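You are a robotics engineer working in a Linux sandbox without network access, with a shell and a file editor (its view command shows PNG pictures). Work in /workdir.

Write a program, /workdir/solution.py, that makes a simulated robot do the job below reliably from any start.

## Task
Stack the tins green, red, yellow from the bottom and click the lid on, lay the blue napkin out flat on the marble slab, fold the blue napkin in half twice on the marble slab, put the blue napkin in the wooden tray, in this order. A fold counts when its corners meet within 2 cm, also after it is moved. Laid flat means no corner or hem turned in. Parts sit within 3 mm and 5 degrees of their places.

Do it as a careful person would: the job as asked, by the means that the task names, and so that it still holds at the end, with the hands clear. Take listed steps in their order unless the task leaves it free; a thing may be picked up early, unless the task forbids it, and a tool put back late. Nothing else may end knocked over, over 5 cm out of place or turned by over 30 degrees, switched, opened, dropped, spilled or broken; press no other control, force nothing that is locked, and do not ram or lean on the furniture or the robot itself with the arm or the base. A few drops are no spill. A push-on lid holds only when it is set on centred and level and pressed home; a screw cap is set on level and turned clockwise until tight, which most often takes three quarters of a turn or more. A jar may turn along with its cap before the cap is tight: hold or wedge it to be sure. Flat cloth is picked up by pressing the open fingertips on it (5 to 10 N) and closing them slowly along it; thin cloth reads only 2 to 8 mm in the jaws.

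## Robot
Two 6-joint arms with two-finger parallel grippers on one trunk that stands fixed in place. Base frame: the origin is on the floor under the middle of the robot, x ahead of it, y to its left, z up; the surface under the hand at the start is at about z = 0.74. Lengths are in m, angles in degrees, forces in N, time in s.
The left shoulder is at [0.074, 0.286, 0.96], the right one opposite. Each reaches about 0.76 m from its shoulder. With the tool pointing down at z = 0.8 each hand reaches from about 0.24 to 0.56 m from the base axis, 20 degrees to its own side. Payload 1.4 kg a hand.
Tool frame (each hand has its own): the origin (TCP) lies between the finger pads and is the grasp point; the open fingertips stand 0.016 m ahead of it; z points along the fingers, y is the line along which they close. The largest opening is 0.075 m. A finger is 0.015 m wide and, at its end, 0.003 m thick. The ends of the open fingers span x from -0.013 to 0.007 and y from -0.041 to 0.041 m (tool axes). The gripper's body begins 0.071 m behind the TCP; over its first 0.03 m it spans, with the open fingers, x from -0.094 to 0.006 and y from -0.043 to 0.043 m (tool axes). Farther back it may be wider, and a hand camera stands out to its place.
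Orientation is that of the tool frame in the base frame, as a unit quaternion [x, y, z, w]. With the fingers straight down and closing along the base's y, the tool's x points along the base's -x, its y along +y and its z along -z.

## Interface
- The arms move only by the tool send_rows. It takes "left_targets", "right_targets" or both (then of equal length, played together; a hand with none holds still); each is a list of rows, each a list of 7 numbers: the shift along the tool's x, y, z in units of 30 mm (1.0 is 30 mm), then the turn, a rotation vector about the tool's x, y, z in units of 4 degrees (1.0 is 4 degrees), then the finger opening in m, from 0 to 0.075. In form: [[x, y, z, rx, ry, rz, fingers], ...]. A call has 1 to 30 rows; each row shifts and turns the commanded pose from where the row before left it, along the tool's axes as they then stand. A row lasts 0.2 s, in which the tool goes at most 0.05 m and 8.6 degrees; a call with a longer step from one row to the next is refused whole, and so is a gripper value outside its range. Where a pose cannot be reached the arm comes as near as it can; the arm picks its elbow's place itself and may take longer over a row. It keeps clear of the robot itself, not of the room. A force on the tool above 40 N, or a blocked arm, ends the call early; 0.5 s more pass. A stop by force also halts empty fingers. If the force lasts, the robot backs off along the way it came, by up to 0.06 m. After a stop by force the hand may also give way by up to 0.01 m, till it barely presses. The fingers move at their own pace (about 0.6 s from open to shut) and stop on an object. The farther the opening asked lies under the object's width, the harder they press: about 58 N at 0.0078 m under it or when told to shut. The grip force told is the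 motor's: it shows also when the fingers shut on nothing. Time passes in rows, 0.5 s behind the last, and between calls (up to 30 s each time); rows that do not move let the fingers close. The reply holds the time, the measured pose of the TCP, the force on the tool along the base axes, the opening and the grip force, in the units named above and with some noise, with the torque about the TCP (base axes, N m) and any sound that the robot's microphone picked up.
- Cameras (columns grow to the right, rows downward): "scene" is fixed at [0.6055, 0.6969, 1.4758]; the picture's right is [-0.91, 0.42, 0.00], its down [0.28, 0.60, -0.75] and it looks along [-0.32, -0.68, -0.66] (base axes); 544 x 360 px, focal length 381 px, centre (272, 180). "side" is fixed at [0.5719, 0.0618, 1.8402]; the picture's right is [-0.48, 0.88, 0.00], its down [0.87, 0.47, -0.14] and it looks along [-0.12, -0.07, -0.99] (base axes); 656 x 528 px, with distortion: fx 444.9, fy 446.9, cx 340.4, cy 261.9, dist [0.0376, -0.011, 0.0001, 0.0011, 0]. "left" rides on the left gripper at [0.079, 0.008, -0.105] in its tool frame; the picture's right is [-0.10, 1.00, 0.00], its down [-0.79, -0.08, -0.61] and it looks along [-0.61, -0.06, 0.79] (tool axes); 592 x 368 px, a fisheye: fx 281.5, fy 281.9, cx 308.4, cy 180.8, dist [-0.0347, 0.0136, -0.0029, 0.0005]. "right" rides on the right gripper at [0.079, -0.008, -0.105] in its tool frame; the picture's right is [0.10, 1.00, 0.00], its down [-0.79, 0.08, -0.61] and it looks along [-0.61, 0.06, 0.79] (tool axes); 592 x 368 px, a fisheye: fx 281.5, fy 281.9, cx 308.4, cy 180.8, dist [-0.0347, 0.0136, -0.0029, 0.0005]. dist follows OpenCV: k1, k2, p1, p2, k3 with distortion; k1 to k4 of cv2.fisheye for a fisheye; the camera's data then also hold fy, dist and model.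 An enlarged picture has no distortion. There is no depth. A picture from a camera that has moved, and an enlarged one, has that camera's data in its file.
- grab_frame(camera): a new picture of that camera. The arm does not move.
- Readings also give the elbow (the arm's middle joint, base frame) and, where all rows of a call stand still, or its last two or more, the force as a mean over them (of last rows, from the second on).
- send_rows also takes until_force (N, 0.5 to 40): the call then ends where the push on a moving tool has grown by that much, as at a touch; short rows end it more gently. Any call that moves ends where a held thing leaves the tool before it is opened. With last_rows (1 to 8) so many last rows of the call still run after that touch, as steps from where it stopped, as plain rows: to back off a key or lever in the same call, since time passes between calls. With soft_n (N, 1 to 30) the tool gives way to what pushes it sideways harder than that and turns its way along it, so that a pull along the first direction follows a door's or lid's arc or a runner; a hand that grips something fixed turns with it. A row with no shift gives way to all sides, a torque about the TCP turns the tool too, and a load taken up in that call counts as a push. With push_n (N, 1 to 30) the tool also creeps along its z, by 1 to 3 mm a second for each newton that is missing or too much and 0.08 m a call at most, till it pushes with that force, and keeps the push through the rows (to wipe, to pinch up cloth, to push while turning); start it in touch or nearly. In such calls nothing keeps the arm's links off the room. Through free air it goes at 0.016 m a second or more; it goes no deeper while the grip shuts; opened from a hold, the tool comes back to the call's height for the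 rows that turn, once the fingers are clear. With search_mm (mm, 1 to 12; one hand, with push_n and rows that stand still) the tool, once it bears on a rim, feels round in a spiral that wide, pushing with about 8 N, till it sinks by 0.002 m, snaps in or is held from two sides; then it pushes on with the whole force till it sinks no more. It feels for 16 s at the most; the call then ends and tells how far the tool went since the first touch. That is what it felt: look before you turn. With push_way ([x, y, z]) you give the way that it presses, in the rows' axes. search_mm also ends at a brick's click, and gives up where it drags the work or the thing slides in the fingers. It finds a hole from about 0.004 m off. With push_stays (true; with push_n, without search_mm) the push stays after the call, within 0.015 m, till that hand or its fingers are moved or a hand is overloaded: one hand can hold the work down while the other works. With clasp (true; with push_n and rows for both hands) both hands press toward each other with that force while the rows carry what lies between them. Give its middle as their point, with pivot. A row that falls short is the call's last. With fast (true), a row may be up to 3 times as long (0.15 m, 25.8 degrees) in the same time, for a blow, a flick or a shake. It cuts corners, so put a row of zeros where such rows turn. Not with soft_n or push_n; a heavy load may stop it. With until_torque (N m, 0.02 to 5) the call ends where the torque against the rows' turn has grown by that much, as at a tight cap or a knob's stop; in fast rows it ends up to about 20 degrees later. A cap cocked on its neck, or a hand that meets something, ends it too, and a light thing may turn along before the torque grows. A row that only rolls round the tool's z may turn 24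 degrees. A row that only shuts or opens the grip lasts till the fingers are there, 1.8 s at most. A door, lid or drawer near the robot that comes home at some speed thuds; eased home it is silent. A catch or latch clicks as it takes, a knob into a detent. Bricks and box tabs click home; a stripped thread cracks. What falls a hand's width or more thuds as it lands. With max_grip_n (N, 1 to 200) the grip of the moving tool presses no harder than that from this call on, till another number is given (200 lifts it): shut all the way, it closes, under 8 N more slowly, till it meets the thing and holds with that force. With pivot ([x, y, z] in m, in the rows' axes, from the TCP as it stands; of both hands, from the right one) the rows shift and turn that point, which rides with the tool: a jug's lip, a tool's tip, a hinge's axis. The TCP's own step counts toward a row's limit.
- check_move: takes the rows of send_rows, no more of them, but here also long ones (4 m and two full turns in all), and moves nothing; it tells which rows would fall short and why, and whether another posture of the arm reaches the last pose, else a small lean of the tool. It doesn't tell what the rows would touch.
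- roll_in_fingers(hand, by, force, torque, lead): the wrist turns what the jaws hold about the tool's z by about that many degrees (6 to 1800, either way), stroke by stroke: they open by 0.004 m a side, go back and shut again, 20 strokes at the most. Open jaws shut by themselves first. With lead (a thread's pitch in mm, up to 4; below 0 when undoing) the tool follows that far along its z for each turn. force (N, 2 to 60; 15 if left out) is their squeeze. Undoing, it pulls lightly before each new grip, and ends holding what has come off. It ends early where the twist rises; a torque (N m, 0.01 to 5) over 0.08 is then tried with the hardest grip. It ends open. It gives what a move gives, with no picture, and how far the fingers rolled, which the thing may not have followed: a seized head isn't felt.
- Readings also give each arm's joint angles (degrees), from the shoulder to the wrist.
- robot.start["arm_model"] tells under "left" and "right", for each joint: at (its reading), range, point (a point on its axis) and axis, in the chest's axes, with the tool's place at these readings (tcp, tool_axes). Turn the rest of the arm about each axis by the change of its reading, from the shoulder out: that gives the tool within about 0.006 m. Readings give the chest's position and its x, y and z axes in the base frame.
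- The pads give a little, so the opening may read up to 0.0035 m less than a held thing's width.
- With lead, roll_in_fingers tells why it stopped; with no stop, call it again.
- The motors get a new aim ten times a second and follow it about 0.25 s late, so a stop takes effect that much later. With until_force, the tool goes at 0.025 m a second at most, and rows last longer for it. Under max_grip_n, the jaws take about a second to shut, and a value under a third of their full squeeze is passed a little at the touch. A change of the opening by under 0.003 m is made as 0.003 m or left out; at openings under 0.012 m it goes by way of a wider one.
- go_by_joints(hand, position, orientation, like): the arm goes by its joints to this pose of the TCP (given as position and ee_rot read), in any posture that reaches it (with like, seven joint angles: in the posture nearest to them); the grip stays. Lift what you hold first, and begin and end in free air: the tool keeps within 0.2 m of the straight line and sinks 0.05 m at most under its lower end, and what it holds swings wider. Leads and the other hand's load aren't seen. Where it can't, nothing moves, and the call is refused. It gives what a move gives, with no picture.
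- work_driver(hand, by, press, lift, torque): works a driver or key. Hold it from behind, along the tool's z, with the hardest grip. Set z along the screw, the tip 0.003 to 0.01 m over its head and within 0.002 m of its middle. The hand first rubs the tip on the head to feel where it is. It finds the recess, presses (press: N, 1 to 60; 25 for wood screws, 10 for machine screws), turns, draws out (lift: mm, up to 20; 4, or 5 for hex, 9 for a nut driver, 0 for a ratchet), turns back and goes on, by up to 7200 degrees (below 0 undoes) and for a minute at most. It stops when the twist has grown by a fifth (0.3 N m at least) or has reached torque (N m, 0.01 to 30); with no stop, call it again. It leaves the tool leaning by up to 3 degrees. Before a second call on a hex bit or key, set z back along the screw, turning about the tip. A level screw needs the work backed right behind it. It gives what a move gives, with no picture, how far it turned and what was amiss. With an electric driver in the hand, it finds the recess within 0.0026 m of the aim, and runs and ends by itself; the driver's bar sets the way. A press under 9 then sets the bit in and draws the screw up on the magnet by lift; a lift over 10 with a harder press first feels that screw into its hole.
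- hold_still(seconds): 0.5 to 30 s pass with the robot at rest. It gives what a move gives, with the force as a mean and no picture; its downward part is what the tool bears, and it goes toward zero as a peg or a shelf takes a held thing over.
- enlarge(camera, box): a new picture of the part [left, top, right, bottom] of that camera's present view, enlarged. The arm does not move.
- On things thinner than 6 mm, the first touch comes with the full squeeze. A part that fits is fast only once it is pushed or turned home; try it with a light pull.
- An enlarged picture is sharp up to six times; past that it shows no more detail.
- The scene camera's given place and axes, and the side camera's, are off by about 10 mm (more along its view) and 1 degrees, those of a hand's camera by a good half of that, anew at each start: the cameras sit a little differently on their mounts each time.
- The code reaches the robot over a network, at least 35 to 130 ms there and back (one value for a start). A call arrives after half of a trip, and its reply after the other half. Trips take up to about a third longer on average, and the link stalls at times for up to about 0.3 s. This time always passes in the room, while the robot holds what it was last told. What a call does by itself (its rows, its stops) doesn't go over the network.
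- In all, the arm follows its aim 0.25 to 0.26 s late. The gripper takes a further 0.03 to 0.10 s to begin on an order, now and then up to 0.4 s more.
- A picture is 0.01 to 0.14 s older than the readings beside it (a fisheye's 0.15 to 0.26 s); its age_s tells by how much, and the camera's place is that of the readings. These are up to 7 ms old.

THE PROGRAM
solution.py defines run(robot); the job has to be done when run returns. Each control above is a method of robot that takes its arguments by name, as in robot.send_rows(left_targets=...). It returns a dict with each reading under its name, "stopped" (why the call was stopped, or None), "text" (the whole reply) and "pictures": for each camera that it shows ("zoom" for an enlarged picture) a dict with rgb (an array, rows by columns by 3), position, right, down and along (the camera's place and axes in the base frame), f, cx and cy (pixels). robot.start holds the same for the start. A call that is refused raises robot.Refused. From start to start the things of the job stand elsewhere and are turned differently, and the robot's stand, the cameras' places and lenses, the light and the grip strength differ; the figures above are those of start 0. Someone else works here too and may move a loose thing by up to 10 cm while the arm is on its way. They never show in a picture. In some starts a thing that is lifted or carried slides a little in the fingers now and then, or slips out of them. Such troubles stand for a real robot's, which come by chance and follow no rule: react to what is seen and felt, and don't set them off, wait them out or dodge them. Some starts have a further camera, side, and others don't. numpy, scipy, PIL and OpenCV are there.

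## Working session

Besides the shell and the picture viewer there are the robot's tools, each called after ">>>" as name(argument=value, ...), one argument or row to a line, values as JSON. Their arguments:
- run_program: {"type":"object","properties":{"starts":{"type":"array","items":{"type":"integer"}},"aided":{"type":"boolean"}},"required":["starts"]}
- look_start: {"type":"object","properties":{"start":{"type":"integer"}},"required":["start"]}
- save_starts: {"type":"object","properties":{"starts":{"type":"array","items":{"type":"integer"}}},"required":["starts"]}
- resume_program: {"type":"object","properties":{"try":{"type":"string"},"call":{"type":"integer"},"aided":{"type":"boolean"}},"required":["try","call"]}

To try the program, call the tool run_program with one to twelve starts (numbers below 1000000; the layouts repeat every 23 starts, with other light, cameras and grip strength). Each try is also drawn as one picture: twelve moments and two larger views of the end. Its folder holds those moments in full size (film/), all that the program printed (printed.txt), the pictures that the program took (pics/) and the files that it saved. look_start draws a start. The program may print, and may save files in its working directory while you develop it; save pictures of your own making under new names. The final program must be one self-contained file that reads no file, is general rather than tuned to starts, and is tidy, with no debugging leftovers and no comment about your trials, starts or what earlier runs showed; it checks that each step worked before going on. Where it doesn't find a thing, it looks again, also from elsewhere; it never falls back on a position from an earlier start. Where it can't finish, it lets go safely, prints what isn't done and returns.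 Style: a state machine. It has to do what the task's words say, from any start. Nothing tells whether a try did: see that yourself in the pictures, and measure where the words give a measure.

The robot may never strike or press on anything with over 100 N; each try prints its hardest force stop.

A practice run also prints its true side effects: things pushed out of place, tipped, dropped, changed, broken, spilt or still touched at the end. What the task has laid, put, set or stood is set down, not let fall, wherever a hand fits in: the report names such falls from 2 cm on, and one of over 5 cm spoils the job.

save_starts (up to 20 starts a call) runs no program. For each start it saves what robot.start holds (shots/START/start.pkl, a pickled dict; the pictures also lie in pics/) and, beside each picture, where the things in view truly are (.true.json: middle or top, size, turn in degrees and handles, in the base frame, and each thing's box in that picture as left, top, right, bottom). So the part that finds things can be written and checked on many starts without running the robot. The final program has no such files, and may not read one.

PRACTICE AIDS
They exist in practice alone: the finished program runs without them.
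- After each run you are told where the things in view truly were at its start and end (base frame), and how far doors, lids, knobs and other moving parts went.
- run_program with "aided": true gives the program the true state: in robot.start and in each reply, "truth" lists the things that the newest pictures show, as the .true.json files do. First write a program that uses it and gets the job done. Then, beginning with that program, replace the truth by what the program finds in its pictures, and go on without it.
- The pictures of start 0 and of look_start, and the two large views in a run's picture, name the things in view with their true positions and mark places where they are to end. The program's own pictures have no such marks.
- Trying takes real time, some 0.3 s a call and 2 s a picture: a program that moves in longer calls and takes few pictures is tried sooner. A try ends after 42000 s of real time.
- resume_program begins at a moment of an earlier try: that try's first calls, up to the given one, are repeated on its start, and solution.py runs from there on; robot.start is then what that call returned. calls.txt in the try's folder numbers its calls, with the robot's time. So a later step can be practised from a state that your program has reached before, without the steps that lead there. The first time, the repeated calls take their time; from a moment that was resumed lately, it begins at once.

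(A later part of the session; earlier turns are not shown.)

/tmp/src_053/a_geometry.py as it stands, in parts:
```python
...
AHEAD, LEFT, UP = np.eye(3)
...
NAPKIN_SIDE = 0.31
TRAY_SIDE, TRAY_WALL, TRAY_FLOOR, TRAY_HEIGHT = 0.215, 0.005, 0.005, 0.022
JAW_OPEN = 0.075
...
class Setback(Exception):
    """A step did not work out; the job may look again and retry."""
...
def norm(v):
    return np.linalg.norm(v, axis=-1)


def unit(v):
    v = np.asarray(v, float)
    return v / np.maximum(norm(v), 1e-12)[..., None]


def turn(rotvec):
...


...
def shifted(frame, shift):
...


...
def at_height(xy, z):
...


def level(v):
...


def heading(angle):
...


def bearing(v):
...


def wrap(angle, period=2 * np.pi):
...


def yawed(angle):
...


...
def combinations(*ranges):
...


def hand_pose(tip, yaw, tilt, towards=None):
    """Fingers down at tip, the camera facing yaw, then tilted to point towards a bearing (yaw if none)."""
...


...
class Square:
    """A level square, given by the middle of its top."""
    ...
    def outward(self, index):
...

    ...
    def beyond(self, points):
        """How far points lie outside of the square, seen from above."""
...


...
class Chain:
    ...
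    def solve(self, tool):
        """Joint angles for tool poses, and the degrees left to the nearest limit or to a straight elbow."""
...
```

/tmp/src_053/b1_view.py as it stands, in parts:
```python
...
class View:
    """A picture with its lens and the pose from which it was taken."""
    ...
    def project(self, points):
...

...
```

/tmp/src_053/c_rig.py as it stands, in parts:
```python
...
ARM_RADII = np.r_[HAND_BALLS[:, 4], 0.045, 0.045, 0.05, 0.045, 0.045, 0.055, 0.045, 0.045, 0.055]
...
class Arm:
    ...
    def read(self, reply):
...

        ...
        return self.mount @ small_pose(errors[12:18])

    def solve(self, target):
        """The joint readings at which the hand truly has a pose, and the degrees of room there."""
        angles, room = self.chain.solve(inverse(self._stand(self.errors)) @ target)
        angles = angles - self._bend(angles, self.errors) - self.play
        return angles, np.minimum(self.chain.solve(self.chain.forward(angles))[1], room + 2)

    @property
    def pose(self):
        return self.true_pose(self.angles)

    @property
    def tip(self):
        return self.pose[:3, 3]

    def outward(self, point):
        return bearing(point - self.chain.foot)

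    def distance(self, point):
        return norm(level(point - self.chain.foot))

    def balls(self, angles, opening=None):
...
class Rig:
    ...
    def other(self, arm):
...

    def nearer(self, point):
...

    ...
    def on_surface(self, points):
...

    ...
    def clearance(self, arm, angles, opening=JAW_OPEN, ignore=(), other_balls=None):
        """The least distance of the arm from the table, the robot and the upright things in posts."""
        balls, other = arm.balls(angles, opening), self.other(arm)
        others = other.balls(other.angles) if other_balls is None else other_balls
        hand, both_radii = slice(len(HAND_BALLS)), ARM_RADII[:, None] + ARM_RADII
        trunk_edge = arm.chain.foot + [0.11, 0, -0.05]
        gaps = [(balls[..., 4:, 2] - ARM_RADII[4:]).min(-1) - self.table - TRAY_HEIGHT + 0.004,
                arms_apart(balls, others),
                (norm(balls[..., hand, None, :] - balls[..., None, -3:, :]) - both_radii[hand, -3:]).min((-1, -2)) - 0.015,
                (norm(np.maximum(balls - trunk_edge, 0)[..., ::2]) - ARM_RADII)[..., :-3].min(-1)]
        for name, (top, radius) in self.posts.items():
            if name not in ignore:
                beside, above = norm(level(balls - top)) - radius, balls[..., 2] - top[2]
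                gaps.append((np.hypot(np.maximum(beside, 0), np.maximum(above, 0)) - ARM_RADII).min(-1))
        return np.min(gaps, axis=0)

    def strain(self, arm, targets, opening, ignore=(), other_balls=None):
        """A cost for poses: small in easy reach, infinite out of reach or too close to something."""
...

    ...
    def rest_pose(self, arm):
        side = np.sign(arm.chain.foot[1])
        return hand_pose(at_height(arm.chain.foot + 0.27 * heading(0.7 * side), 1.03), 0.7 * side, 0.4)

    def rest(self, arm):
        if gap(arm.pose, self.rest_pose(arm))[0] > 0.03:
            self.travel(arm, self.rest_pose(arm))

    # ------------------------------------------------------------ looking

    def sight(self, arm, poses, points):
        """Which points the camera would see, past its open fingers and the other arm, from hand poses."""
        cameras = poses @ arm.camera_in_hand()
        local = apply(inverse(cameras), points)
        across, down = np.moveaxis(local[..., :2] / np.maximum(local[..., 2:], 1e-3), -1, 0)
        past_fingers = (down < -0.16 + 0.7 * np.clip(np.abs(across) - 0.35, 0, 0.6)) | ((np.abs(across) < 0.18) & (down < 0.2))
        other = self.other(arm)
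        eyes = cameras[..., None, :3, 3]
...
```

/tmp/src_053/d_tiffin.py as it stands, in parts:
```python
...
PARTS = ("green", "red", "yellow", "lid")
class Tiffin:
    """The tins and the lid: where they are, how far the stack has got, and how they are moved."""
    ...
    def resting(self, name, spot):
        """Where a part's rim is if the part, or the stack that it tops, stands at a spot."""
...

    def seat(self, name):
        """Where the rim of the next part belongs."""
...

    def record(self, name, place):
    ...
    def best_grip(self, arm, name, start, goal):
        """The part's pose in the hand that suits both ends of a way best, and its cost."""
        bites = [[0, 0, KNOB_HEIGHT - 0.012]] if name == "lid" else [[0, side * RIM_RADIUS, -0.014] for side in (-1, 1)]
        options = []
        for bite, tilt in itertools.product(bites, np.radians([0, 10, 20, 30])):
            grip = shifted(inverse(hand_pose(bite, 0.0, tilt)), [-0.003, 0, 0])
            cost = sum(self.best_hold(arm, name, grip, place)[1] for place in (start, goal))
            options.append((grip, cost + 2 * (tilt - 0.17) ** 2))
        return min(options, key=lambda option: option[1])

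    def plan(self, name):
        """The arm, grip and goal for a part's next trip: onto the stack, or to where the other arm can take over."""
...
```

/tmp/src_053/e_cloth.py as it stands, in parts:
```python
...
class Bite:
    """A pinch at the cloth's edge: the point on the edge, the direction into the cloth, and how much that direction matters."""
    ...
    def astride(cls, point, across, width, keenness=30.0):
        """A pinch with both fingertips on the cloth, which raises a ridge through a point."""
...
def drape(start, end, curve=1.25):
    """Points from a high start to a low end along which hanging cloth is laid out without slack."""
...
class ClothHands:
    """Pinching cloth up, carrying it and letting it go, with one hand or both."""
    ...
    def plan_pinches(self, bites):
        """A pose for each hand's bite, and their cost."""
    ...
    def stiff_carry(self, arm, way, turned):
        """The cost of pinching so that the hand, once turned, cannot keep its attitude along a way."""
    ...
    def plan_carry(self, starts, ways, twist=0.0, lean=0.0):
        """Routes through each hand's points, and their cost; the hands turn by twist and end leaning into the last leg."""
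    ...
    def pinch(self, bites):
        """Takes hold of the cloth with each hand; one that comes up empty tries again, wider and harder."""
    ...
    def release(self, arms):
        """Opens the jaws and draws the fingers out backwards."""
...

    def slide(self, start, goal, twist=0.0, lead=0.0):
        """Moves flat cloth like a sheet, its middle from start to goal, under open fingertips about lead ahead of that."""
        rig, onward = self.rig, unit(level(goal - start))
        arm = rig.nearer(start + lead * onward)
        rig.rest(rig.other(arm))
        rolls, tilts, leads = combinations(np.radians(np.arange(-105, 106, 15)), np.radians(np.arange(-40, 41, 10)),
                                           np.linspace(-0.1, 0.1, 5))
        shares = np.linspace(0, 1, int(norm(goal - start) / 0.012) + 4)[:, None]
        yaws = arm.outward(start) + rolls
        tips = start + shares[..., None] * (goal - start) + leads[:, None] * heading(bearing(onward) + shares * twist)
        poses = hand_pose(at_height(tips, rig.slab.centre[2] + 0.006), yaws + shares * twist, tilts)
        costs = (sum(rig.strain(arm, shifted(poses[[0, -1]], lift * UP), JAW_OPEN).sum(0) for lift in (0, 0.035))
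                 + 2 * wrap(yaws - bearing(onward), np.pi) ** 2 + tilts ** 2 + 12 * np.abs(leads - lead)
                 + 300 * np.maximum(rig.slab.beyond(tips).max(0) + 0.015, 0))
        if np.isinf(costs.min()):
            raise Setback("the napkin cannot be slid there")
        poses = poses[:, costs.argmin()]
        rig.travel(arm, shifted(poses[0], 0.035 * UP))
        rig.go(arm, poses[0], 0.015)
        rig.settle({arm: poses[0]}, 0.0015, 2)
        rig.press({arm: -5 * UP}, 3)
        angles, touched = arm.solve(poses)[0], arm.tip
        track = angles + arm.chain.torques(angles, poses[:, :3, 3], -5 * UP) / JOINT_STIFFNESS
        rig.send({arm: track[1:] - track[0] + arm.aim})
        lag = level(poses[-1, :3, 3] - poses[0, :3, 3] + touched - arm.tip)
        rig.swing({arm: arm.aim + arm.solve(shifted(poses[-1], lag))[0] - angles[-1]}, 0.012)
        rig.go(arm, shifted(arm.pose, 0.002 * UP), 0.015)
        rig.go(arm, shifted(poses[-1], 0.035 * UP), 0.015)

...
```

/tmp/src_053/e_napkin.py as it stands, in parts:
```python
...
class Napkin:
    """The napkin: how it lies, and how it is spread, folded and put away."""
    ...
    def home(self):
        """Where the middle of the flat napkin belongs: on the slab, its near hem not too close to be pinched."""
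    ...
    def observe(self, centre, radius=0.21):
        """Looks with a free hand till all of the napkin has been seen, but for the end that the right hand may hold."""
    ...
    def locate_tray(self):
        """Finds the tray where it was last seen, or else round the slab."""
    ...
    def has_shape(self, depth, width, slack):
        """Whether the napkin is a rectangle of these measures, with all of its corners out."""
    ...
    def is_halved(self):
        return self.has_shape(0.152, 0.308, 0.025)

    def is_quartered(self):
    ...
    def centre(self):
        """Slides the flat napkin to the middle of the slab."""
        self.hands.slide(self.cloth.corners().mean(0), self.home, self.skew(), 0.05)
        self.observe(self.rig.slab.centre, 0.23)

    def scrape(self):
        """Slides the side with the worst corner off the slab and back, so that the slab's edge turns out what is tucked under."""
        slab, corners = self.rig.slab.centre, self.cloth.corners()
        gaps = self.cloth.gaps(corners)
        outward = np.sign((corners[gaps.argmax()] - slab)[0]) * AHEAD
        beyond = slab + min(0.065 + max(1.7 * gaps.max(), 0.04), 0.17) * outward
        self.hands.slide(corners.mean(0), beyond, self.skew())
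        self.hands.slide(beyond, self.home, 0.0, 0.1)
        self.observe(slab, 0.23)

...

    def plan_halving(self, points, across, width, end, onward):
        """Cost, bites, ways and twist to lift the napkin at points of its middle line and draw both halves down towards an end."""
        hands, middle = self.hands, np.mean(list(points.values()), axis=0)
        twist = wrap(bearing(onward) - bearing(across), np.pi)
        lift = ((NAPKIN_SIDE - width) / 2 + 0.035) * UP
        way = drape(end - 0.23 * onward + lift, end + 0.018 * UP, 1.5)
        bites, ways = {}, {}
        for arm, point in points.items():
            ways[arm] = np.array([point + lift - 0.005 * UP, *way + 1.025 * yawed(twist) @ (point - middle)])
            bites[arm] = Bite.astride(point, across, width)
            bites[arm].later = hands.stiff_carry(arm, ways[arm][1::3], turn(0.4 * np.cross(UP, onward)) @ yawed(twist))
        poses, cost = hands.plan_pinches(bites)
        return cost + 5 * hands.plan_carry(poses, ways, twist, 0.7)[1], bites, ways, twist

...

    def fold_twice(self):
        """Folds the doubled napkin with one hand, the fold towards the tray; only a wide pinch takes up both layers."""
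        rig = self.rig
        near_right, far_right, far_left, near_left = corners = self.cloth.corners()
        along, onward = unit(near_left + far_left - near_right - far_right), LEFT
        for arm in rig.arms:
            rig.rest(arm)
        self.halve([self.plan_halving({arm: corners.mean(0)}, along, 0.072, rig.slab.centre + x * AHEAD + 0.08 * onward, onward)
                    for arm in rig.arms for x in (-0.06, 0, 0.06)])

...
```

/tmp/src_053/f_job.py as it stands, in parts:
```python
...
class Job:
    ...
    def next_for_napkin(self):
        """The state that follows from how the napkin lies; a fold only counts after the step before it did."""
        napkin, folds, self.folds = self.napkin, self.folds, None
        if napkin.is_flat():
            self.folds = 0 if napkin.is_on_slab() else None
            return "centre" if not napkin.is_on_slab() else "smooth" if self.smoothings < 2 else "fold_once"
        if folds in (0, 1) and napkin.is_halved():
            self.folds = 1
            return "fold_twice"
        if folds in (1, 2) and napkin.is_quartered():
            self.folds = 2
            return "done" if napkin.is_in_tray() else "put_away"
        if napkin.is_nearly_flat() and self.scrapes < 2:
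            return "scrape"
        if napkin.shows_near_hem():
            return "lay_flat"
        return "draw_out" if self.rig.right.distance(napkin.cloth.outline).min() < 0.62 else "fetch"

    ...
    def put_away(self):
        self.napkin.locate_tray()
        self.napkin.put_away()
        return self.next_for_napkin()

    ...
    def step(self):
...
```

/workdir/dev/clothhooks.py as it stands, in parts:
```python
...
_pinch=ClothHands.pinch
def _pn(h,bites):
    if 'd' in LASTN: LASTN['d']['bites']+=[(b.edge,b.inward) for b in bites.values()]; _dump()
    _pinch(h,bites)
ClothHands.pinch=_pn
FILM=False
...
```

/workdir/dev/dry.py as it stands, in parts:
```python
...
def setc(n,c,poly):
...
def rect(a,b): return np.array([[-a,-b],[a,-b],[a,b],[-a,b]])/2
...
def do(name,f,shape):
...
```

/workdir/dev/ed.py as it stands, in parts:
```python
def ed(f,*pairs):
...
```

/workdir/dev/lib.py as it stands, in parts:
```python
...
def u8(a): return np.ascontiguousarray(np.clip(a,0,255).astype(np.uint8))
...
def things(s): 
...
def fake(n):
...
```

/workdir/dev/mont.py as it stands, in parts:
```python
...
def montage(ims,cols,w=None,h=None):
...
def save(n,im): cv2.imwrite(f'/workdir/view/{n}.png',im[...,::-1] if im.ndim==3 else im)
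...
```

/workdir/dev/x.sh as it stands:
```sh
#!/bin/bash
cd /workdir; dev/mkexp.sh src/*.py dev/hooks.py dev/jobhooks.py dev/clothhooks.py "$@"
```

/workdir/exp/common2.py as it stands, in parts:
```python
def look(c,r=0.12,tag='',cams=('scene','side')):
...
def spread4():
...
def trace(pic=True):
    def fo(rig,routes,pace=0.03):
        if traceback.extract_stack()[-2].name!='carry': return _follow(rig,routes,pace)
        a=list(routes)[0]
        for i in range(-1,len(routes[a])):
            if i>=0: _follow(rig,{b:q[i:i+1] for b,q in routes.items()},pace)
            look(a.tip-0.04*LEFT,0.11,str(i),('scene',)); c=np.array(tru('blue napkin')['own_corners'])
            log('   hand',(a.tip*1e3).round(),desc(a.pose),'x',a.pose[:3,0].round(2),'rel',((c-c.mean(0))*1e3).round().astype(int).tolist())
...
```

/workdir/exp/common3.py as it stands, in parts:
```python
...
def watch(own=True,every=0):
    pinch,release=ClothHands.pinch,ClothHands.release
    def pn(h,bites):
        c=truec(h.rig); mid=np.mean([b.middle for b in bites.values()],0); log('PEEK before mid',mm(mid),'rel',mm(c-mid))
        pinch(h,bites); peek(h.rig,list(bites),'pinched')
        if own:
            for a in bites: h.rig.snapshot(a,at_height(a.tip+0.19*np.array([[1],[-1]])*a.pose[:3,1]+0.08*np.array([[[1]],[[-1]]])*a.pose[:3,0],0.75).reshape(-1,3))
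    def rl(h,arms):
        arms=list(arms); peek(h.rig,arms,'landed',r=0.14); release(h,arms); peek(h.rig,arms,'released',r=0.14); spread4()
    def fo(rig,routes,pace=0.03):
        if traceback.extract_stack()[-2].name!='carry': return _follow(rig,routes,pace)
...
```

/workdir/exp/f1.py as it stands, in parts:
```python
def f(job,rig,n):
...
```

```bash
cd /workdir; grep -h "STATE -> find_napkin\|STATE -> find_parts" runs/051_start{12,3}/log.txt | head -6; cat dev/dry.py | head -50; cat > dev/dry4.py <<'EOF'
from lib import *
for s in map(int,sys.argv[1:]):
    rig,T=fake(s); rig.posts={'mast':rig.posts['mast']}; t=Tiffin(rig)
    for a in rig.arms: a.angles=a.aim=a.solve(rig.rest_pose(a))[0]
    for s2 in (s+23,): 
        if s2<40: T={**things(s2),**T}
    for n in PARTS:
        k=[v for kk,v in T.items() if n in kk and 'tiffin' in kk]
        if k: t.record(n,t.resting(n,np.array(k[0]['centre'])))
    print(s,rig.slab.centre[:2].round(2),end=' ')
    for n in PARTS[1:]:
        if n not in t.places: print(n,'unknown',end='; '); t.record(n,t.seat(n)); t.stack.append(n); continue
        print(n,t.places[n][:2].round(2),end=' ')
        try:
            for i in range(2):
                arm,grip,goal=t.plan(n); c=t.best_grip(arm,n,t.places[n],goal)[1]; done=np.allclose(goal,t.seat(n)); print(arm.name[0],'%.1f'%c,end=' '); t.record(n,goal)
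                if done: break
        except Setback as e: print('FAIL',[(a.name,t.best_grip(a,n,p,p)[1]) for a in rig.arms for p in (t.places[n],t.seat(n))],end=' '); t.record(n,t.seat(n))
        t.stack.append(n); print(';',end=' ')
    print()
EOF
cd dev; python3 dry4.py $(seq 0 22)
```

```text
[71 90s 77r] STATE -> find_parts
[83 115s 93r] STATE -> find_parts
[225 264s 249r] STATE -> find_napkin
[72 92s 75r] STATE -> find_parts
[245 292s 263r] STATE -> find_napkin
import sys,time; sys.path.insert(0,'/workdir/dev')
from lib import *
import lib
def send(s,tracks,jaws=None):
    for a,t in tracks.items():
        P=a.chain.forward(np.array([a.aim,*t])); w,an=gap(P[:-1],P[1:])
        if w.max()>0.049 or an.max()>8.5: print('STEP',w.max().round(3),an.max().round(1),end=' ')
        a.aim=a.angles=t[-1]; a.jaw=np.ravel((jaws or {}).get(a,a.jaw))[-1]; a.opening=max(a.jaw,0.002)
Rig.send=send
class PV:
    glare=225
    def __init__(s,poly): s.poly=np.array(poly)
    def shows(s,p): return np.ones(p.shape[:-1],bool)
    def sample(s,p):
        m=np.ones(p.shape[:-1],bool)
        for a,b in zip(s.poly,np.roll(s.poly,-1,0)): m&=(p-a)@np.cross(UP,b-a)>0
        st=(((p@yawed(bearing(s.poly[-1]-s.poly[-2])))[...,:2]%0.0344)<0.008).any(-1)
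        return np.where((m&~st)[...,None],np.float32([50,80,130]),np.where(m[...,None],np.float32([150,150,150]),np.float32([175,130,70])))
def setc(n,c,poly):
    pl=Plan(c,0.33,0.001); pl.points=n.rig.on_surface(pl.points); n.cloth=Cloth(pl,[PV(c+level(poly))])
def rect(a,b): return np.array([[-a,-b],[a,-b],[a,b],[-a,b]])/2
SH=[None]
Napkin.observe=lambda n,c,r=0: setc(n,c,SH[0])
Napkin.drift=lambda n,a,c,e: np.zeros(3)
for name in ('plan_carry',):
    def w(f): 
        def g(*a,**k): r=f(*a,**k); print(f'c{r[1]:.1f}',end=' '); return r
        return g
    setattr(ClothHands,name,w(getattr(ClothHands,name)))
_p=ClothHands.pinch
def pinch(h,b): print(f'p{h.plan_pinches(b)[1]:.1f}',end=' '); _p(h,b)
ClothHands.pinch=pinch
def do(name,f,shape):
    SH[0]=shape; t=time.time(); print('|',name,end=' ')
    try: f()
    except Setback as e: print('SETBACK',e,end=' ')
if __name__=='__main__':
  for s in map(int,sys.argv[1:]):
    rig,T=fake(s); n=Napkin(rig); print(s,rig.slab.centre[:2].round(2),end=' ')
    setc(n,at_height(T['blue napkin']['centre'],0.74),rect(0.16,0.11))
    do('draw',n.draw_out,[[0,-0.25],[0.07,0.03],[0.0,0.11],[-0.07,0.03]])
    do('stretch',n.stretch,[[0.1,-0.22],[0.1,0.14],[0.025,0.21],[-0.153,-0.042]])
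    do('flat',n.lay_flat,rect(0.31,0.31)); print(n.is_flat(),end='')
    for sg in (1,-1):
        setc(n,rig.slab.centre,sg*np.array([[-.155,-.155],[.155,-.155],[.155,.1],[.1,.155],[-.155,.155]])); do('scr',n.scrape,rect(0.31,0.31))
    setc(n,n.home,rect(.31,.31)); do('f1',n.fold_once,rect(0.155,0.31)); do('f2',n.fold_twice,rect(0.155,0.155)); n.tray=Square(at_height(T.get('wooden tray',dict(centre=rig.slab.centre+[0.15,0.32,0]))['centre'],0.762),0.05,TRAY_SIDE); do('put',n.put_away,rect(0.155,0.155)); print(flush=True)
0 [ 0.46 -0.06] red [ 0.4 -0.3] r 0.0 l 0.0 ; yellow [0.34 0.35] l 0.0 ; lid [ 0.41 -0.42] r 0.0 l 0.0 ; 
1 [ 0.41 -0.01] red [ 0.26 -0.25] l 0.3 ; yellow [0.3  0.37] l 0.1 ; lid [ 0.28 -0.38] r 0.1 l 0.0 ; 
2 [ 0.41 -0.01] red [ 0.27 -0.24] l 0.4 ; yellow [0.3  0.35] l 0.1 ; lid [ 0.38 -0.39] r 0.0 l 0.1 ; 
3 [ 0.41 -0.01] red [ 0.29 -0.25] l 0.4 ; yellow [0.27 0.38] l 0.1 ; lid [ 0.32 -0.39] r 0.0 l 0.1 ; 
4 [0.36 0.14] red [ 0.22 -0.09] l 0.0 ; yellow [0.27 0.52] l 0.0 ; lid [ 0.25 -0.22] l 0.1 ; 
5 [0.41 0.19] red [ 0.34 -0.07] l 0.0 ; yellow [0.28 0.57] l 0.0 ; lid [ 0.38 -0.19] l 0.3 ; 
6 [ 0.41 -0.01] red [ 0.28 -0.26] l 0.3 ; yellow [0.28 0.4 ] l 0.1 ; lid [ 0.26 -0.39] r 0.2 l 0.0 ; 
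7 [0.46 0.29] red [0.39 0.04] l 0.0 ; yellow [0.35 0.65] l 0.0 ; lid [ 0.44 -0.08] l 0.1 ; 
8 [0.41 0.19] red [ 0.28 -0.04] l 0.0 ; yellow [0.3  0.57] l 0.0 ; lid [ 0.32 -0.2 ] l 0.2 ; 
9 [ 0.36 -0.06] red [ 0.25 -0.31] r 0.2 l 0.0 ; yellow [0.27 0.29] l 0.1 ; lid [ 0.21 -0.45] FAIL [('left', np.float64(inf)), ('left', np.float64(0.05780000000000001)), ('right', np.float64(inf)), ('right', np.float64(0.06412915755813803))] ; 
10 [0.41 0.29] red [0.35 0.05] l 0.0 ; yellow [0.3  0.68] l 0.0 ; lid [ 0.33 -0.09] l 0.0 ; 
11 [0.36 0.24] red [0.23 0.  ] l 0.4 ; yellow [0.23 0.63] l 0.0 ; lid [ 0.26 -0.12] l 0.2 ; 
12 [0.41 0.29] red [0.32 0.03] l 0.0 ; yellow [0.29 0.7 ] l 0.0 ; lid [ 0.32 -0.1 ] l 0.0 ; 
13 [0.46 0.04] red [ 0.42 -0.19] l 0.3 ; yellow [0.33 0.44] l 0.0 ; lid [ 0.41 -0.32] r 0.0 l 0.0 ; 
14 [ 0.46 -0.06] red [ 0.35 -0.3 ] r 0.0 l 0.0 ; yellow [0.3  0.32] l 0.1 ; lid [ 0.38 -0.43] r 0.0 l 0.0 ; 
15 [0.41 0.29] red [0.31 0.06] l 0.0 ; yellow [0.28 0.66] l 0.0 ; lid [ 0.27 -0.08] l 0.0 ; 
16 [ 0.51 -0.01] red [ 0.42 -0.27] r 0.0 l 0.0 ; yellow [0.41 0.37] l 0.0 ; lid [ 0.4  -0.39] r 0.0 l 0.0 ; 
17 [ 0.51 -0.11] red [ 0.38 -0.34] r 0.0 l 0.0 ; yellow [0.36 0.29] l 0.0 ; lid [ 0.45 -0.47] r 0.0 l 0.0 ; 
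18 [0.36 0.04] red [ 0.22 -0.19] l 0.4 ; yellow [0.23 0.44] l 0.1 ; lid [ 0.32 -0.34] r 0.0 l 0.2 ; 
19 [0.46 0.04] red [ 0.31 -0.19] l 0.1 ; yellow [0.3  0.41] l 0.1 ; lid [ 0.42 -0.32] r 0.0 l 0.0 ; 
20 [ 0.51 -0.01] red [ 0.43 -0.24] r 0.0 l 0.0 ; yellow [0.39 0.42] l 0.0 ; lid [ 0.45 -0.36] r 0.0 l 0.0 ; 
21 [ 0.41 -0.01] red [ 0.3  -0.26] l 0.3 ; yellow [0.25 0.41] l 0.0 ; lid [ 0.41 -0.4 ] r 0.0 l 0.0 ; 
22 [ 0.41 -0.01] red [ 0.28 -0.24] l 0.4 ; yellow [0.29 0.4 ] l 0.0 ; lid [ 0.34 -0.4 ] r 0.0 l 0.1 ; 
```

```bash
cd /workdir/dev; cat > /tmp/t.py <<'EOF'
import sys; sys.path.insert(0,'/workdir/dev')
from lib import *
rig,T=fake(9); rig.posts={'mast':rig.posts['mast']}
for a in rig.arms: a.angles=a.aim=a.solve(rig.rest_pose(a))[0]
a=rig.right; p=np.array([0.21,-0.449,0.756]); print(a.chain.foot,np.degrees(a.chain.limits))
for tilt in (-20,-10,0,10):
    P=hand_pose(p,a.outward(p)+np.radians(np.arange(-100,101,20)),np.radians(tilt)); an,room=a.solve(P)
    print(tilt,room.round(),(rig.clearance(a,an,0.04)*1e3).round())
EOF
python3 /tmp/t.py
```

```text
[ 0.06   -0.2999  0.919 ] [[-148.  173.]
 [ -88.  118.]
 [   2.  175.]
 [ -88.   88.]
 [   2.  178.]
 [-118.  118.]]
-20 [29. 38. 47. 46. 42. 41. 42. 46. 47. 38. 29.] [-50. -50. -30.  -9.   7.  14.  12.  11.  11.  13.  15.]
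-10 [26. 33. 39. 44. 46. 47. 46. 44. 39. 33. 26.] [-50. -46. -26. -10.   2.   2.   2.   2.   2.   2.   3.]
0 [26. 29. 32. 35. 36. 37. 36. 35. 32. 29. 26.] [-46. -35. -25. -12.  -9. -10. -10. -10. -10. -10. -10.]
10 [21. 26. 26. 26. 26. 26. 26. 26. 26. 26. 21.] [-30. -25. -25. -13. -25. -25. -25. -25. -25. -25. -25.]
```

View /workdir/runs/051_start9/film.png

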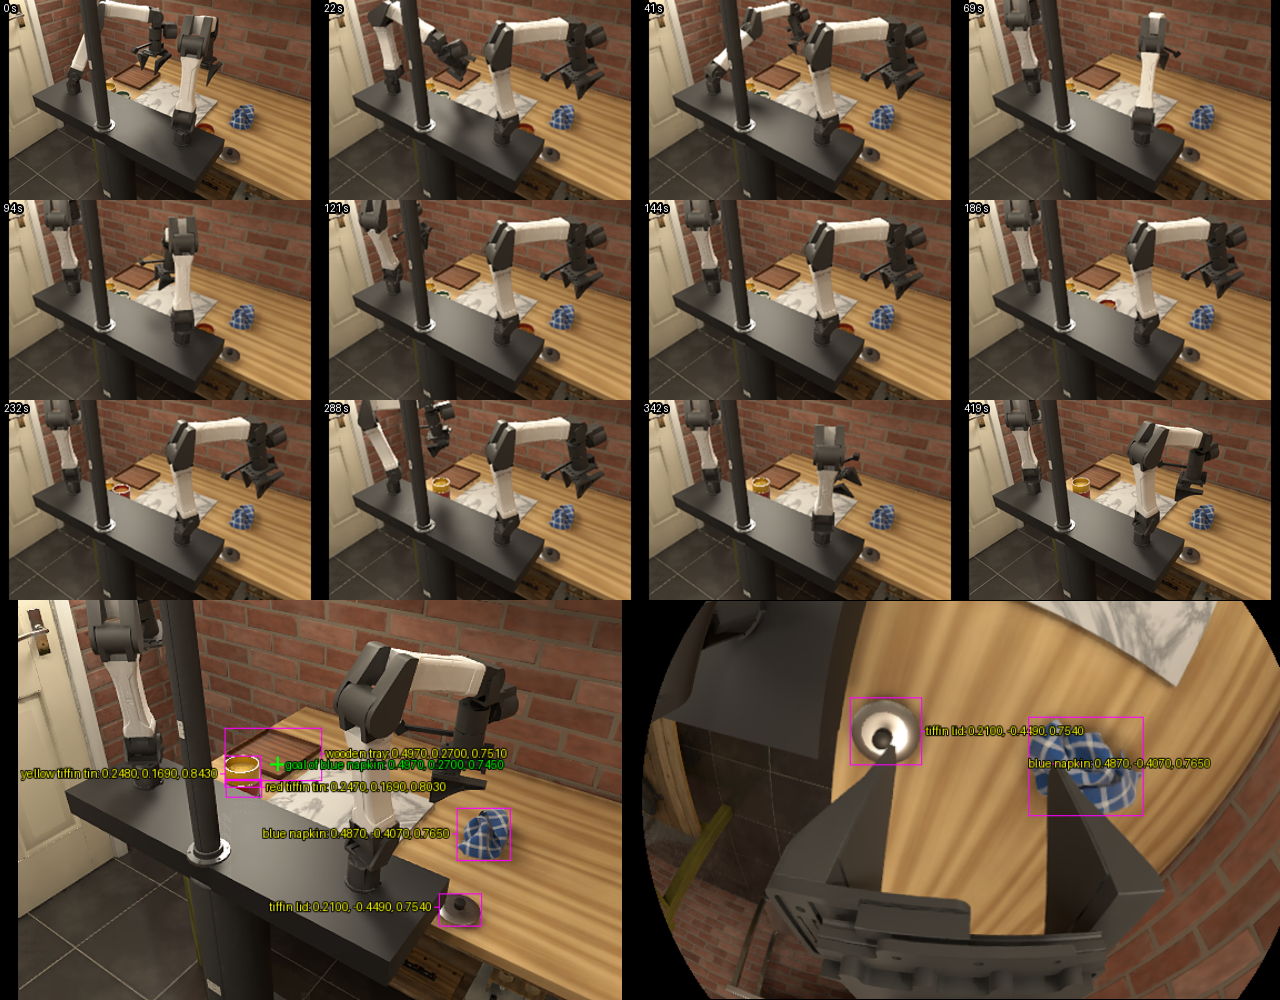

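```bash
cd /workdir/dev; cat ed.py; cat > /tmp/t.py <<'EOF'
import sys; sys.path.insert(0,'/workdir/dev')
from lib import *
ims=[]
for s,cam in ((0,'side'),(9,'scene')):
    rig,T=fake(s); v=View(rig.robot.start['pictures'][cam]); im=cv2.resize(u8(v.rgb*1.6),None,fx=2,fy=2)
    P=np.array([[-0.1,.41,.869],[.17,.41,.869],[.17,-.41,.869],[-.1,-.41,.869]])
    cv2.polylines(im,[(v.project(P)*2).round().astype(np.int32)],False,(0,255,0),1); ims.append(im)
save('v',montage(ims,2,800,640))
EOF
python3 /tmp/t.py
```

```text
def ed(f,*pairs):
    f=f if f[0]=='/' else '/workdir/'+f; s=open(f).read()
    for a,b in zip(pairs[::2],pairs[1::2]):
        assert s.count(a)==1,(s.count(a),a)
        s=s.replace(a,b)
    open(f,'w').write(s)
```

View /workdir/view/v.png

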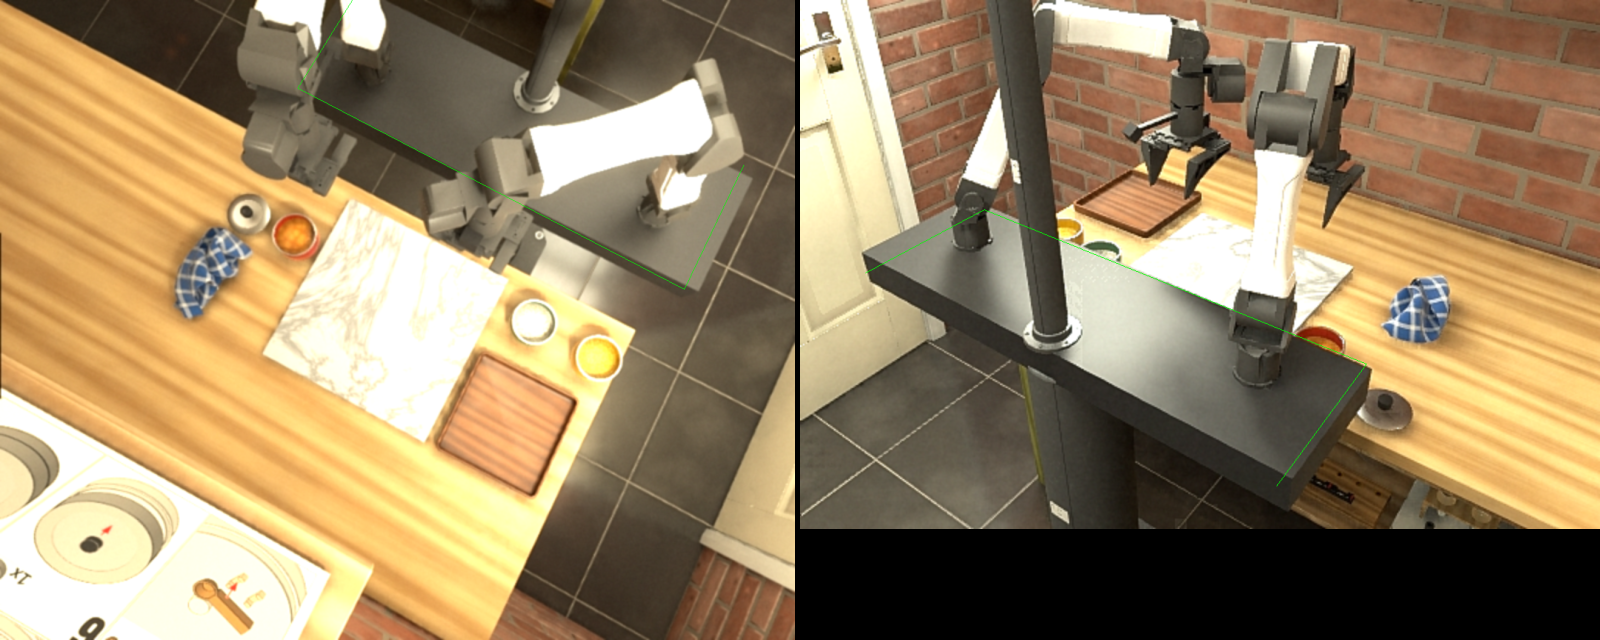

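```bash
cd /workdir/dev; cat > /tmp/e.py <<'EOF'
import sys; sys.path.insert(0,'/workdir/dev')
from ed import ed
ed('src/c_rig.py','''        trunk_edge = arm.chain.foot + [0.11, 0, -0.05]
''','''        past_trunk = np.where(LEFT, np.abs(balls), balls) - np.abs(arm.chain.foot) - [0.11, 0.12, -0.05]
''','''(norm(np.maximum(balls - trunk_edge, 0)[..., ::2]) - ARM_RADII)''','''(norm(np.maximum(past_trunk, 0)) - ARM_RADII)''')
ed('src/d_tiffin.py','np.radians([0, 10, 20, 30])','np.radians([-20, -10, 0, 10, 20, 30])')
s=open('/workdir/src/e_cloth.py').read()
a=s.index('    def slide(self'); b=s.index('        if np.isinf(costs.min()):\n            raise Setback("the napkin cannot be slid')
s=s[:a]+'''    def slide(self, start, goal, twist, facing, leads=(0.0,)):
        """Moves flat cloth like a sheet, its middle from start to goal, under open fingertips that face a bearing.

        They press at one of the leads ahead of its middle, the first if they can.
        """
        rig, best_lead = self.rig, leads[0]
        arm = rig.nearer(start + best_lead * heading(facing))
        rig.rest(rig.other(arm))
        yaws, tilts, leads = combinations(facing + np.radians(np.arange(0, 360, 15)), np.radians(np.arange(-40, 41, 10)), leads)
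        shares = np.linspace(0, 1, int(max(norm(goal - start) / 0.012, abs(twist) / 0.07)) + 4)[:, None]
        tips = start + shares[..., None] * (goal - start) + leads[:, None] * heading(facing + shares * twist)
        poses = hand_pose(at_height(tips, rig.slab.centre[2] + 0.006), yaws + shares * twist, tilts)
        costs = (sum(rig.strain(arm, shifted(poses[[0, len(poses) // 2, -1]], lift * UP), JAW_OPEN).sum(0) for lift in (0, 0.035))
                 + 2 * wrap(yaws - facing, np.pi) ** 2 + tilts ** 2 + 12 * np.abs(leads - best_lead)
                 + 300 * np.maximum(rig.slab.beyond(tips).max(0) + 0.015, 0))
'''+s[b:]
open('/workdir/src/e_cloth.py','w').write(s)
ed('src/e_napkin.py','''        self.hands.slide(self.cloth.corners().mean(0), self.home, self.skew(), 0.05)
''','''        middle = self.cloth.corners().mean(0)
        self.hands.slide(middle, self.home, self.skew(), bearing(self.home - middle), [0.05, 0, 0.1, -0.05, -0.1])
''','''beyond, self.skew())
        self.hands.slide(beyond, self.home, 0.0, 0.1)''','''beyond, self.skew(), bearing(outward), [0, 0.05, -0.05, 0.1, -0.1])
        self.hands.slide(beyond, self.home, 0.0, bearing(-outward), [0.1, 0.05, 0, -0.05, -0.1])''')
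s=open('/workdir/src/e_napkin.py').read()
a=s.index('    def plan_halving')
s=s[:a]+'''    def plan_fold(self, points, across, width, end):
        """Cost, bites and ways to lift the napkin at points of its middle line and draw both halves down towards an end."""
        hands, middle, twist = self.hands, np.mean(list(points.values()), axis=0), -bearing(across)
        lift = ((NAPKIN_SIDE - width) / 2 + 0.035) * UP
        way = drape(end + 0.23 * AHEAD + lift, end + 0.018 * UP, 1.5)
        bites, ways = {}, {}
        for arm, point in points.items():
            ways[arm] = np.array([point + lift - 0.005 * UP, *way + 1.025 * yawed(twist) @ (point - middle)])
            bites[arm] = Bite.astride(point, across, width)
            bites[arm].later = hands.stiff_carry(arm, ways[arm][1::3], turn(-0.4 * LEFT) @ yawed(twist))
        poses, cost = hands.plan_pinches(bites)
        return cost + 5 * hands.plan_carry(poses, ways, twist, 0.7)[1], bites, ways

    def fold(self, width, ends):
        """Pinches a ridge of that width across the napkin's middle and lays it at one of the ends, towards the robot."""
        rig = self.rig
        near_right, far_right, far_left, near_left = self.cloth.corners()
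        right, left = (near_right + far_right) / 2, (near_left + far_left) / 2
        along = unit(left - right)
        points, across = {rig.left: left - 0.023 * along, rig.right: right + 0.023 * along}, np.cross(along, UP)
        _, bites, ways = min((self.plan_fold(points, across, width, end) for end in ends), key=lambda plan: plan[0])
        self.hands.pinch(bites)
        self.hands.carry(ways, -bearing(across), 0.7, 0.015)
        self.hands.release(bites)
        self.observe(rig.on_surface(np.mean(list(ways.values()), axis=0)[-3]), 0.1 + norm(left - right) / 3)

    def fold_once(self):
        self.fold(0.046, [self.rig.slab.centre + [x, y, 0] for x in (-0.03, -0.08, -0.13) for y in (-0.012, 0.012)])

    def turn_strip(self):
        """Turns the doubled napkin lengthwise, its fold to the left, so that both hands can fold it again."""
        skew = self.skew()
        self.hands.slide(self.cloth.corners().mean(0), self.lane, skew - np.pi / 2, self.rig.slab.yaw - skew)
        self.observe(self.lane, 0.2)

    def fold_twice(self):
        """Only a wide pinch takes up both layers."""
        self.fold(0.072, [np.r_[self.rig.slab.centre[0] + x, self.lane[1:]] for x in (-0.01, -0.05, -0.09, -0.13)])

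    def put_away(self):
        """Pinches the packet across its last fold and draws it over the rim, that fold first."""
        rig, tray = self.rig, self.tray
        arm, corners = rig.nearer(tray.centre), self.cloth.corners()
        onward = max(tray.outward(np.arange(4)), key=lambda out: out @ (tray.centre - rig.slab.centre))
        edge = max((corners + np.roll(corners, 1, 0)) / 2, key=lambda middle: middle @ onward)
        spoke = edge - corners.mean(0)
        twist = wrap(bearing(onward) - bearing(spoke))
        end = at_height(tray.centre + (norm(spoke) - 0.02) * onward, rig.table + TRAY_FLOOR + 0.01)
        way = end + np.array([[-0.26, 0.025], [-0.2, 0.045], [-0.14, 0.055], [-0.09, 0.05], [-0.045, 0.035], [0, 0]]) @ [onward, UP]
        way = way[(way - edge) @ onward >= min((end - edge) @ onward, 0)]
        bite = Bite.astride(edge - 0.022 * unit(spoke), unit(np.cross(UP, spoke)), 0.05)
        bite.later = self.hands.stiff_carry(arm, way, yawed(twist))
        rig.rest(rig.other(arm))
        self.hands.pinch({arm: bite})
        self.hands.carry({arm: [arm.tip + 0.02 * UP + 0.01 * onward, *way]}, twist, 0.0, 0.015)
        self.hands.release([arm])
        self.observe(tray.centre, 0.16)

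    def turn_packet(self):
        """Turns the packet's last fold towards the tray."""
        rig, tray, skew = self.rig, self.tray, self.skew()
        onward = max(tray.outward(np.arange(4)), key=lambda out: out @ (tray.centre - rig.slab.centre))
        goal = rig.slab.centre + [min(0.03, 0.47 - rig.slab.centre[0]), 0.03 * onward[1], 0]
        self.hands.slide(self.cloth.corners().mean(0), goal, wrap(bearing(-onward) - rig.slab.yaw + skew), rig.slab.yaw - skew)
        self.observe(goal, 0.15)
'''
s=s.replace('''    # ------------------------------------------------------------ looking
''','''    @property
    def lane(self):
        """Where the middle of the doubled napkin belongs: as far between the arms as the slab allows."""
        return self.home - np.clip(self.home[1], -0.075, 0.075) * LEFT

    # ------------------------------------------------------------ looking
''',1)
s=s.replace('''        return self.has_shape(0.152, 0.308, 0.025)
''','''        return self.has_shape(0.154, 0.311, 0.025) or self.lies_lengthwise()

    def lies_lengthwise(self):
        return self.has_shape(0.311, 0.154, 0.025)
''')
open('/workdir/src/e_napkin.py','w').write(s)
ed('src/f_job.py','''            return "fold_twice"''','''            return "fold_twice" if napkin.lies_lengthwise() else "turn_strip"''','''    def fold_twice(self):''','''    def turn_strip(self):
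        self.napkin.turn_strip()
        return self.next_for_napkin()

    def fold_twice(self):''','''        self.napkin.locate_tray()
''','''        self.napkin.locate_tray()
        self.napkin.turn_packet()
''')
EOF
python3 /tmp/e.py; cat > dry2.py <<'EOF'
from dry import *
ClothHands.plan_carry=ClothHands.plan_carry.__closure__[0].cell_contents
def desc(p): return f"{np.degrees(bearing(-level(p[:3, 0]))):.0f}/{np.degrees(np.arcsin(-p[2,0])):.0f}/{np.degrees(np.arcsin(p[2,1])):.0f}"
_c=ClothHands.carry; _s=ClothHands.slide
def carry(h,ways,twist=0,lean=0,pace=0.03):
    r,c=h.plan_carry({a:a.pose for a in ways},ways,twist,lean)
    print(f'c{c:.1f}',end=' ')
    if 'v' in sys.argv[1]:
        for a in r: print(a.name[0],*[desc(p) for p in [a.pose,*r[a][::-4][::-1]]],end=' ')
    _c(h,ways,twist,lean,pace)
def slide(h,*a):
    _s(h,*a); arm=min(h.rig.arms,key=lambda a:a.tip[2]); print('slid',arm.name[0],desc(arm.pose),end=' ')
ClothHands.carry=carry; ClothHands.slide=slide
for s in map(int,sys.argv[2:]):
    rig,T=fake(s); n=Napkin(rig); print(s,rig.slab.centre[:2].round(2),end=' ')
    if '1' in sys.argv[1]: setc(n,n.home,rect(.31,.31)); do('f1',n.fold_once,rect(0.155,0.31))
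    if '2' in sys.argv[1]: setc(n,n.home-0.04*AHEAD,rect(.155,.31)); do('t',n.turn_strip,rect(0.31,0.155)); do('f2',n.fold_twice,rect(0.155,0.155))
    n.tray=Square(at_height(T.get('wooden tray',dict(centre=rig.slab.centre+[0.15,0.32,0]))['centre'],0.762),0.05,TRAY_SIDE)
    if '3' in sys.argv[1]: setc(n,n.lane-0.02*AHEAD,rect(.155,.155)); do('t',n.turn_packet,rect(0.155,0.155)); do('put',n.put_away,rect(0.155,0.155))
    print(flush=True)
EOF
python3 dry4.py 9 11; (python3 dry2.py 23 0 1 4 5 7 18 > /tmp/a.txt &  python3 dry2.py 23 9 10 11 13 16 17 > /tmp/b.txt; wait); cat /tmp/a.txt /tmp/b.txt; python3 dry2.py 3v 0 7 9 12 17
```

```text
9 [ 0.36 -0.06] red [ 0.25 -0.31] r 0.2 l 0.0 ; yellow [0.27 0.29] l 0.1 ; lid [ 0.21 -0.45] r 0.6 l 0.1 ; 
11 [0.36 0.24] red [0.23 0.  ] l 0.0 ; yellow [0.23 0.63] l 0.0 ; lid [ 0.26 -0.12] l 0.1 ; 
0 [ 0.46 -0.06] | t slid r -75/0/-0 | f2 p3.8 c1.4 | t slid r -72/10/-0 | put p0.1 c0.2 
1 [ 0.41 -0.01] | t slid r -75/-10/-0 | f2 p1.4 c1.3 | t slid l -87/-0/-0 | put p0.0 c0.2 
4 [0.36 0.14] | t slid l -90/-0/-0 | f2 p1.2 c1.3 | t slid l -87/-0/-0 | put p0.0 c0.3 
5 [0.41 0.19] | t slid l -90/-0/-0 | f2 p1.2 c1.3 | t slid l -87/-0/-0 | put p0.1 c0.3 
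7 [0.46 0.29] | t slid l -90/-0/-0 | f2 p3.0 c1.3 | t slid l -87/-0/-0 | put p0.6 c0.3 
18 [0.36 0.04] | t slid l -90/-0/-0 | f2 p1.2 c1.3 | t slid r -57/0/-0 | put p0.0 c0.2 
9 [ 0.36 -0.06] | t slid r 60/-0/0 | f2 p1.8 c1.4 | t slid r -72/0/-0 | put p0.0 c0.3 
10 [0.41 0.29] | t slid l -90/-0/-0 | f2 p1.9 c1.4 | t slid l -87/-0/-0 | put p0.3 c0.2 
11 [0.36 0.24] | t slid l -90/-0/-0 | f2 p1.2 c1.2 | t slid l -87/-0/-0 | put p0.1 c0.2 
13 [0.46 0.04] | t slid l -90/10/-0 | f2 p1.2 c1.3 | t slid r 48/20/0 | put p0.0 c0.2 
16 [ 0.51 -0.01] | t slid r 45/20/-0 | f2 p2.1 c1.5 | t slid l -87/20/-0 | put p6.0 c0.8 
17 [ 0.51 -0.11] | t slid r -75/0/-0 | f2 p5.8 c1.5 | t slid r -72/10/-0 | put p6.1 c0.5 
0 [ 0.46 -0.06] | t slid r -72/10/-0 | put p0.1 c0.2 l -90/12/-0 -88/12/-0 -87/12/-0 -87/12/-0 
7 [0.46 0.29] | t slid l -87/-0/-0 | put p0.6 c0.3 l 90/36/0 84/36/0 102/35/-13 102/35/-13 
9 [ 0.36 -0.06] | t slid r -72/0/-0 | put p0.0 c0.3 l -90/6/-0 -90/6/-0 -88/6/-0 -87/6/-0 -87/6/-0 
12 [0.41 0.29] | t slid l -87/-0/-0 | put p0.2 c0.2 l 90/24/0 92/24/0 93/24/0 93/24/0 
17 [ 0.51 -0.11] | t slid r -72/10/-0 | put p6.1 c0.5 l -90/18/-0 -89/25/-0 -96/33/13 -93/24/13 -91/18/13 
```

```bash
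cd /workdir; python3 - <<'EOF'
import sys; sys.path.insert(0,'/workdir/dev')
from ed import ed
ed('exp/common3.py','''    def pn(h,bites):
''','''    def on(): return any(f.name in('fold','put_away') for f in traceback.extract_stack())
    def pn(h,bites,*a):
        if not on(): return pinch(h,bites,*a)
''','pinch(h,bites); peek','pinch(h,bites,*a); peek','''    def rl(h,arms):
''','''    def rl(h,arms):
        if not on(): return release(h,arms)
''',"name!='carry': return","name!='carry' or not on(): return")
ed('dev/clothhooks.py','def _pn(h,bites):','def _pn(h,bites,*a):','    _pinch(h,bites)\n','    _pinch(h,bites,*a)\n')
EOF
cat > exp/full.py <<'EOF'
SMOOTH=0
def main(job):
    watch(False,4)
    while job.state!='done' and job.visits[job.state]<12:
        if job.state=='smooth' and job.smoothings>=SMOOTH: job.state='fold_once'
        s=job.state; job.visits[s]+=1; job.step()
        if s in('fold_once','turn_strip','fold_twice','put_away'):
            look(job.napkin.cloth.centre,0.14,s,('scene',)); spread4()
            if job.folds is None or s=='put_away' and job.state!='find_napkin': break
LIMIT=1500
EOF
dev/x.sh exp/common2.py exp/common3.py exp/full.py && python3 -c "import solution"
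```

```text
(no output)
```

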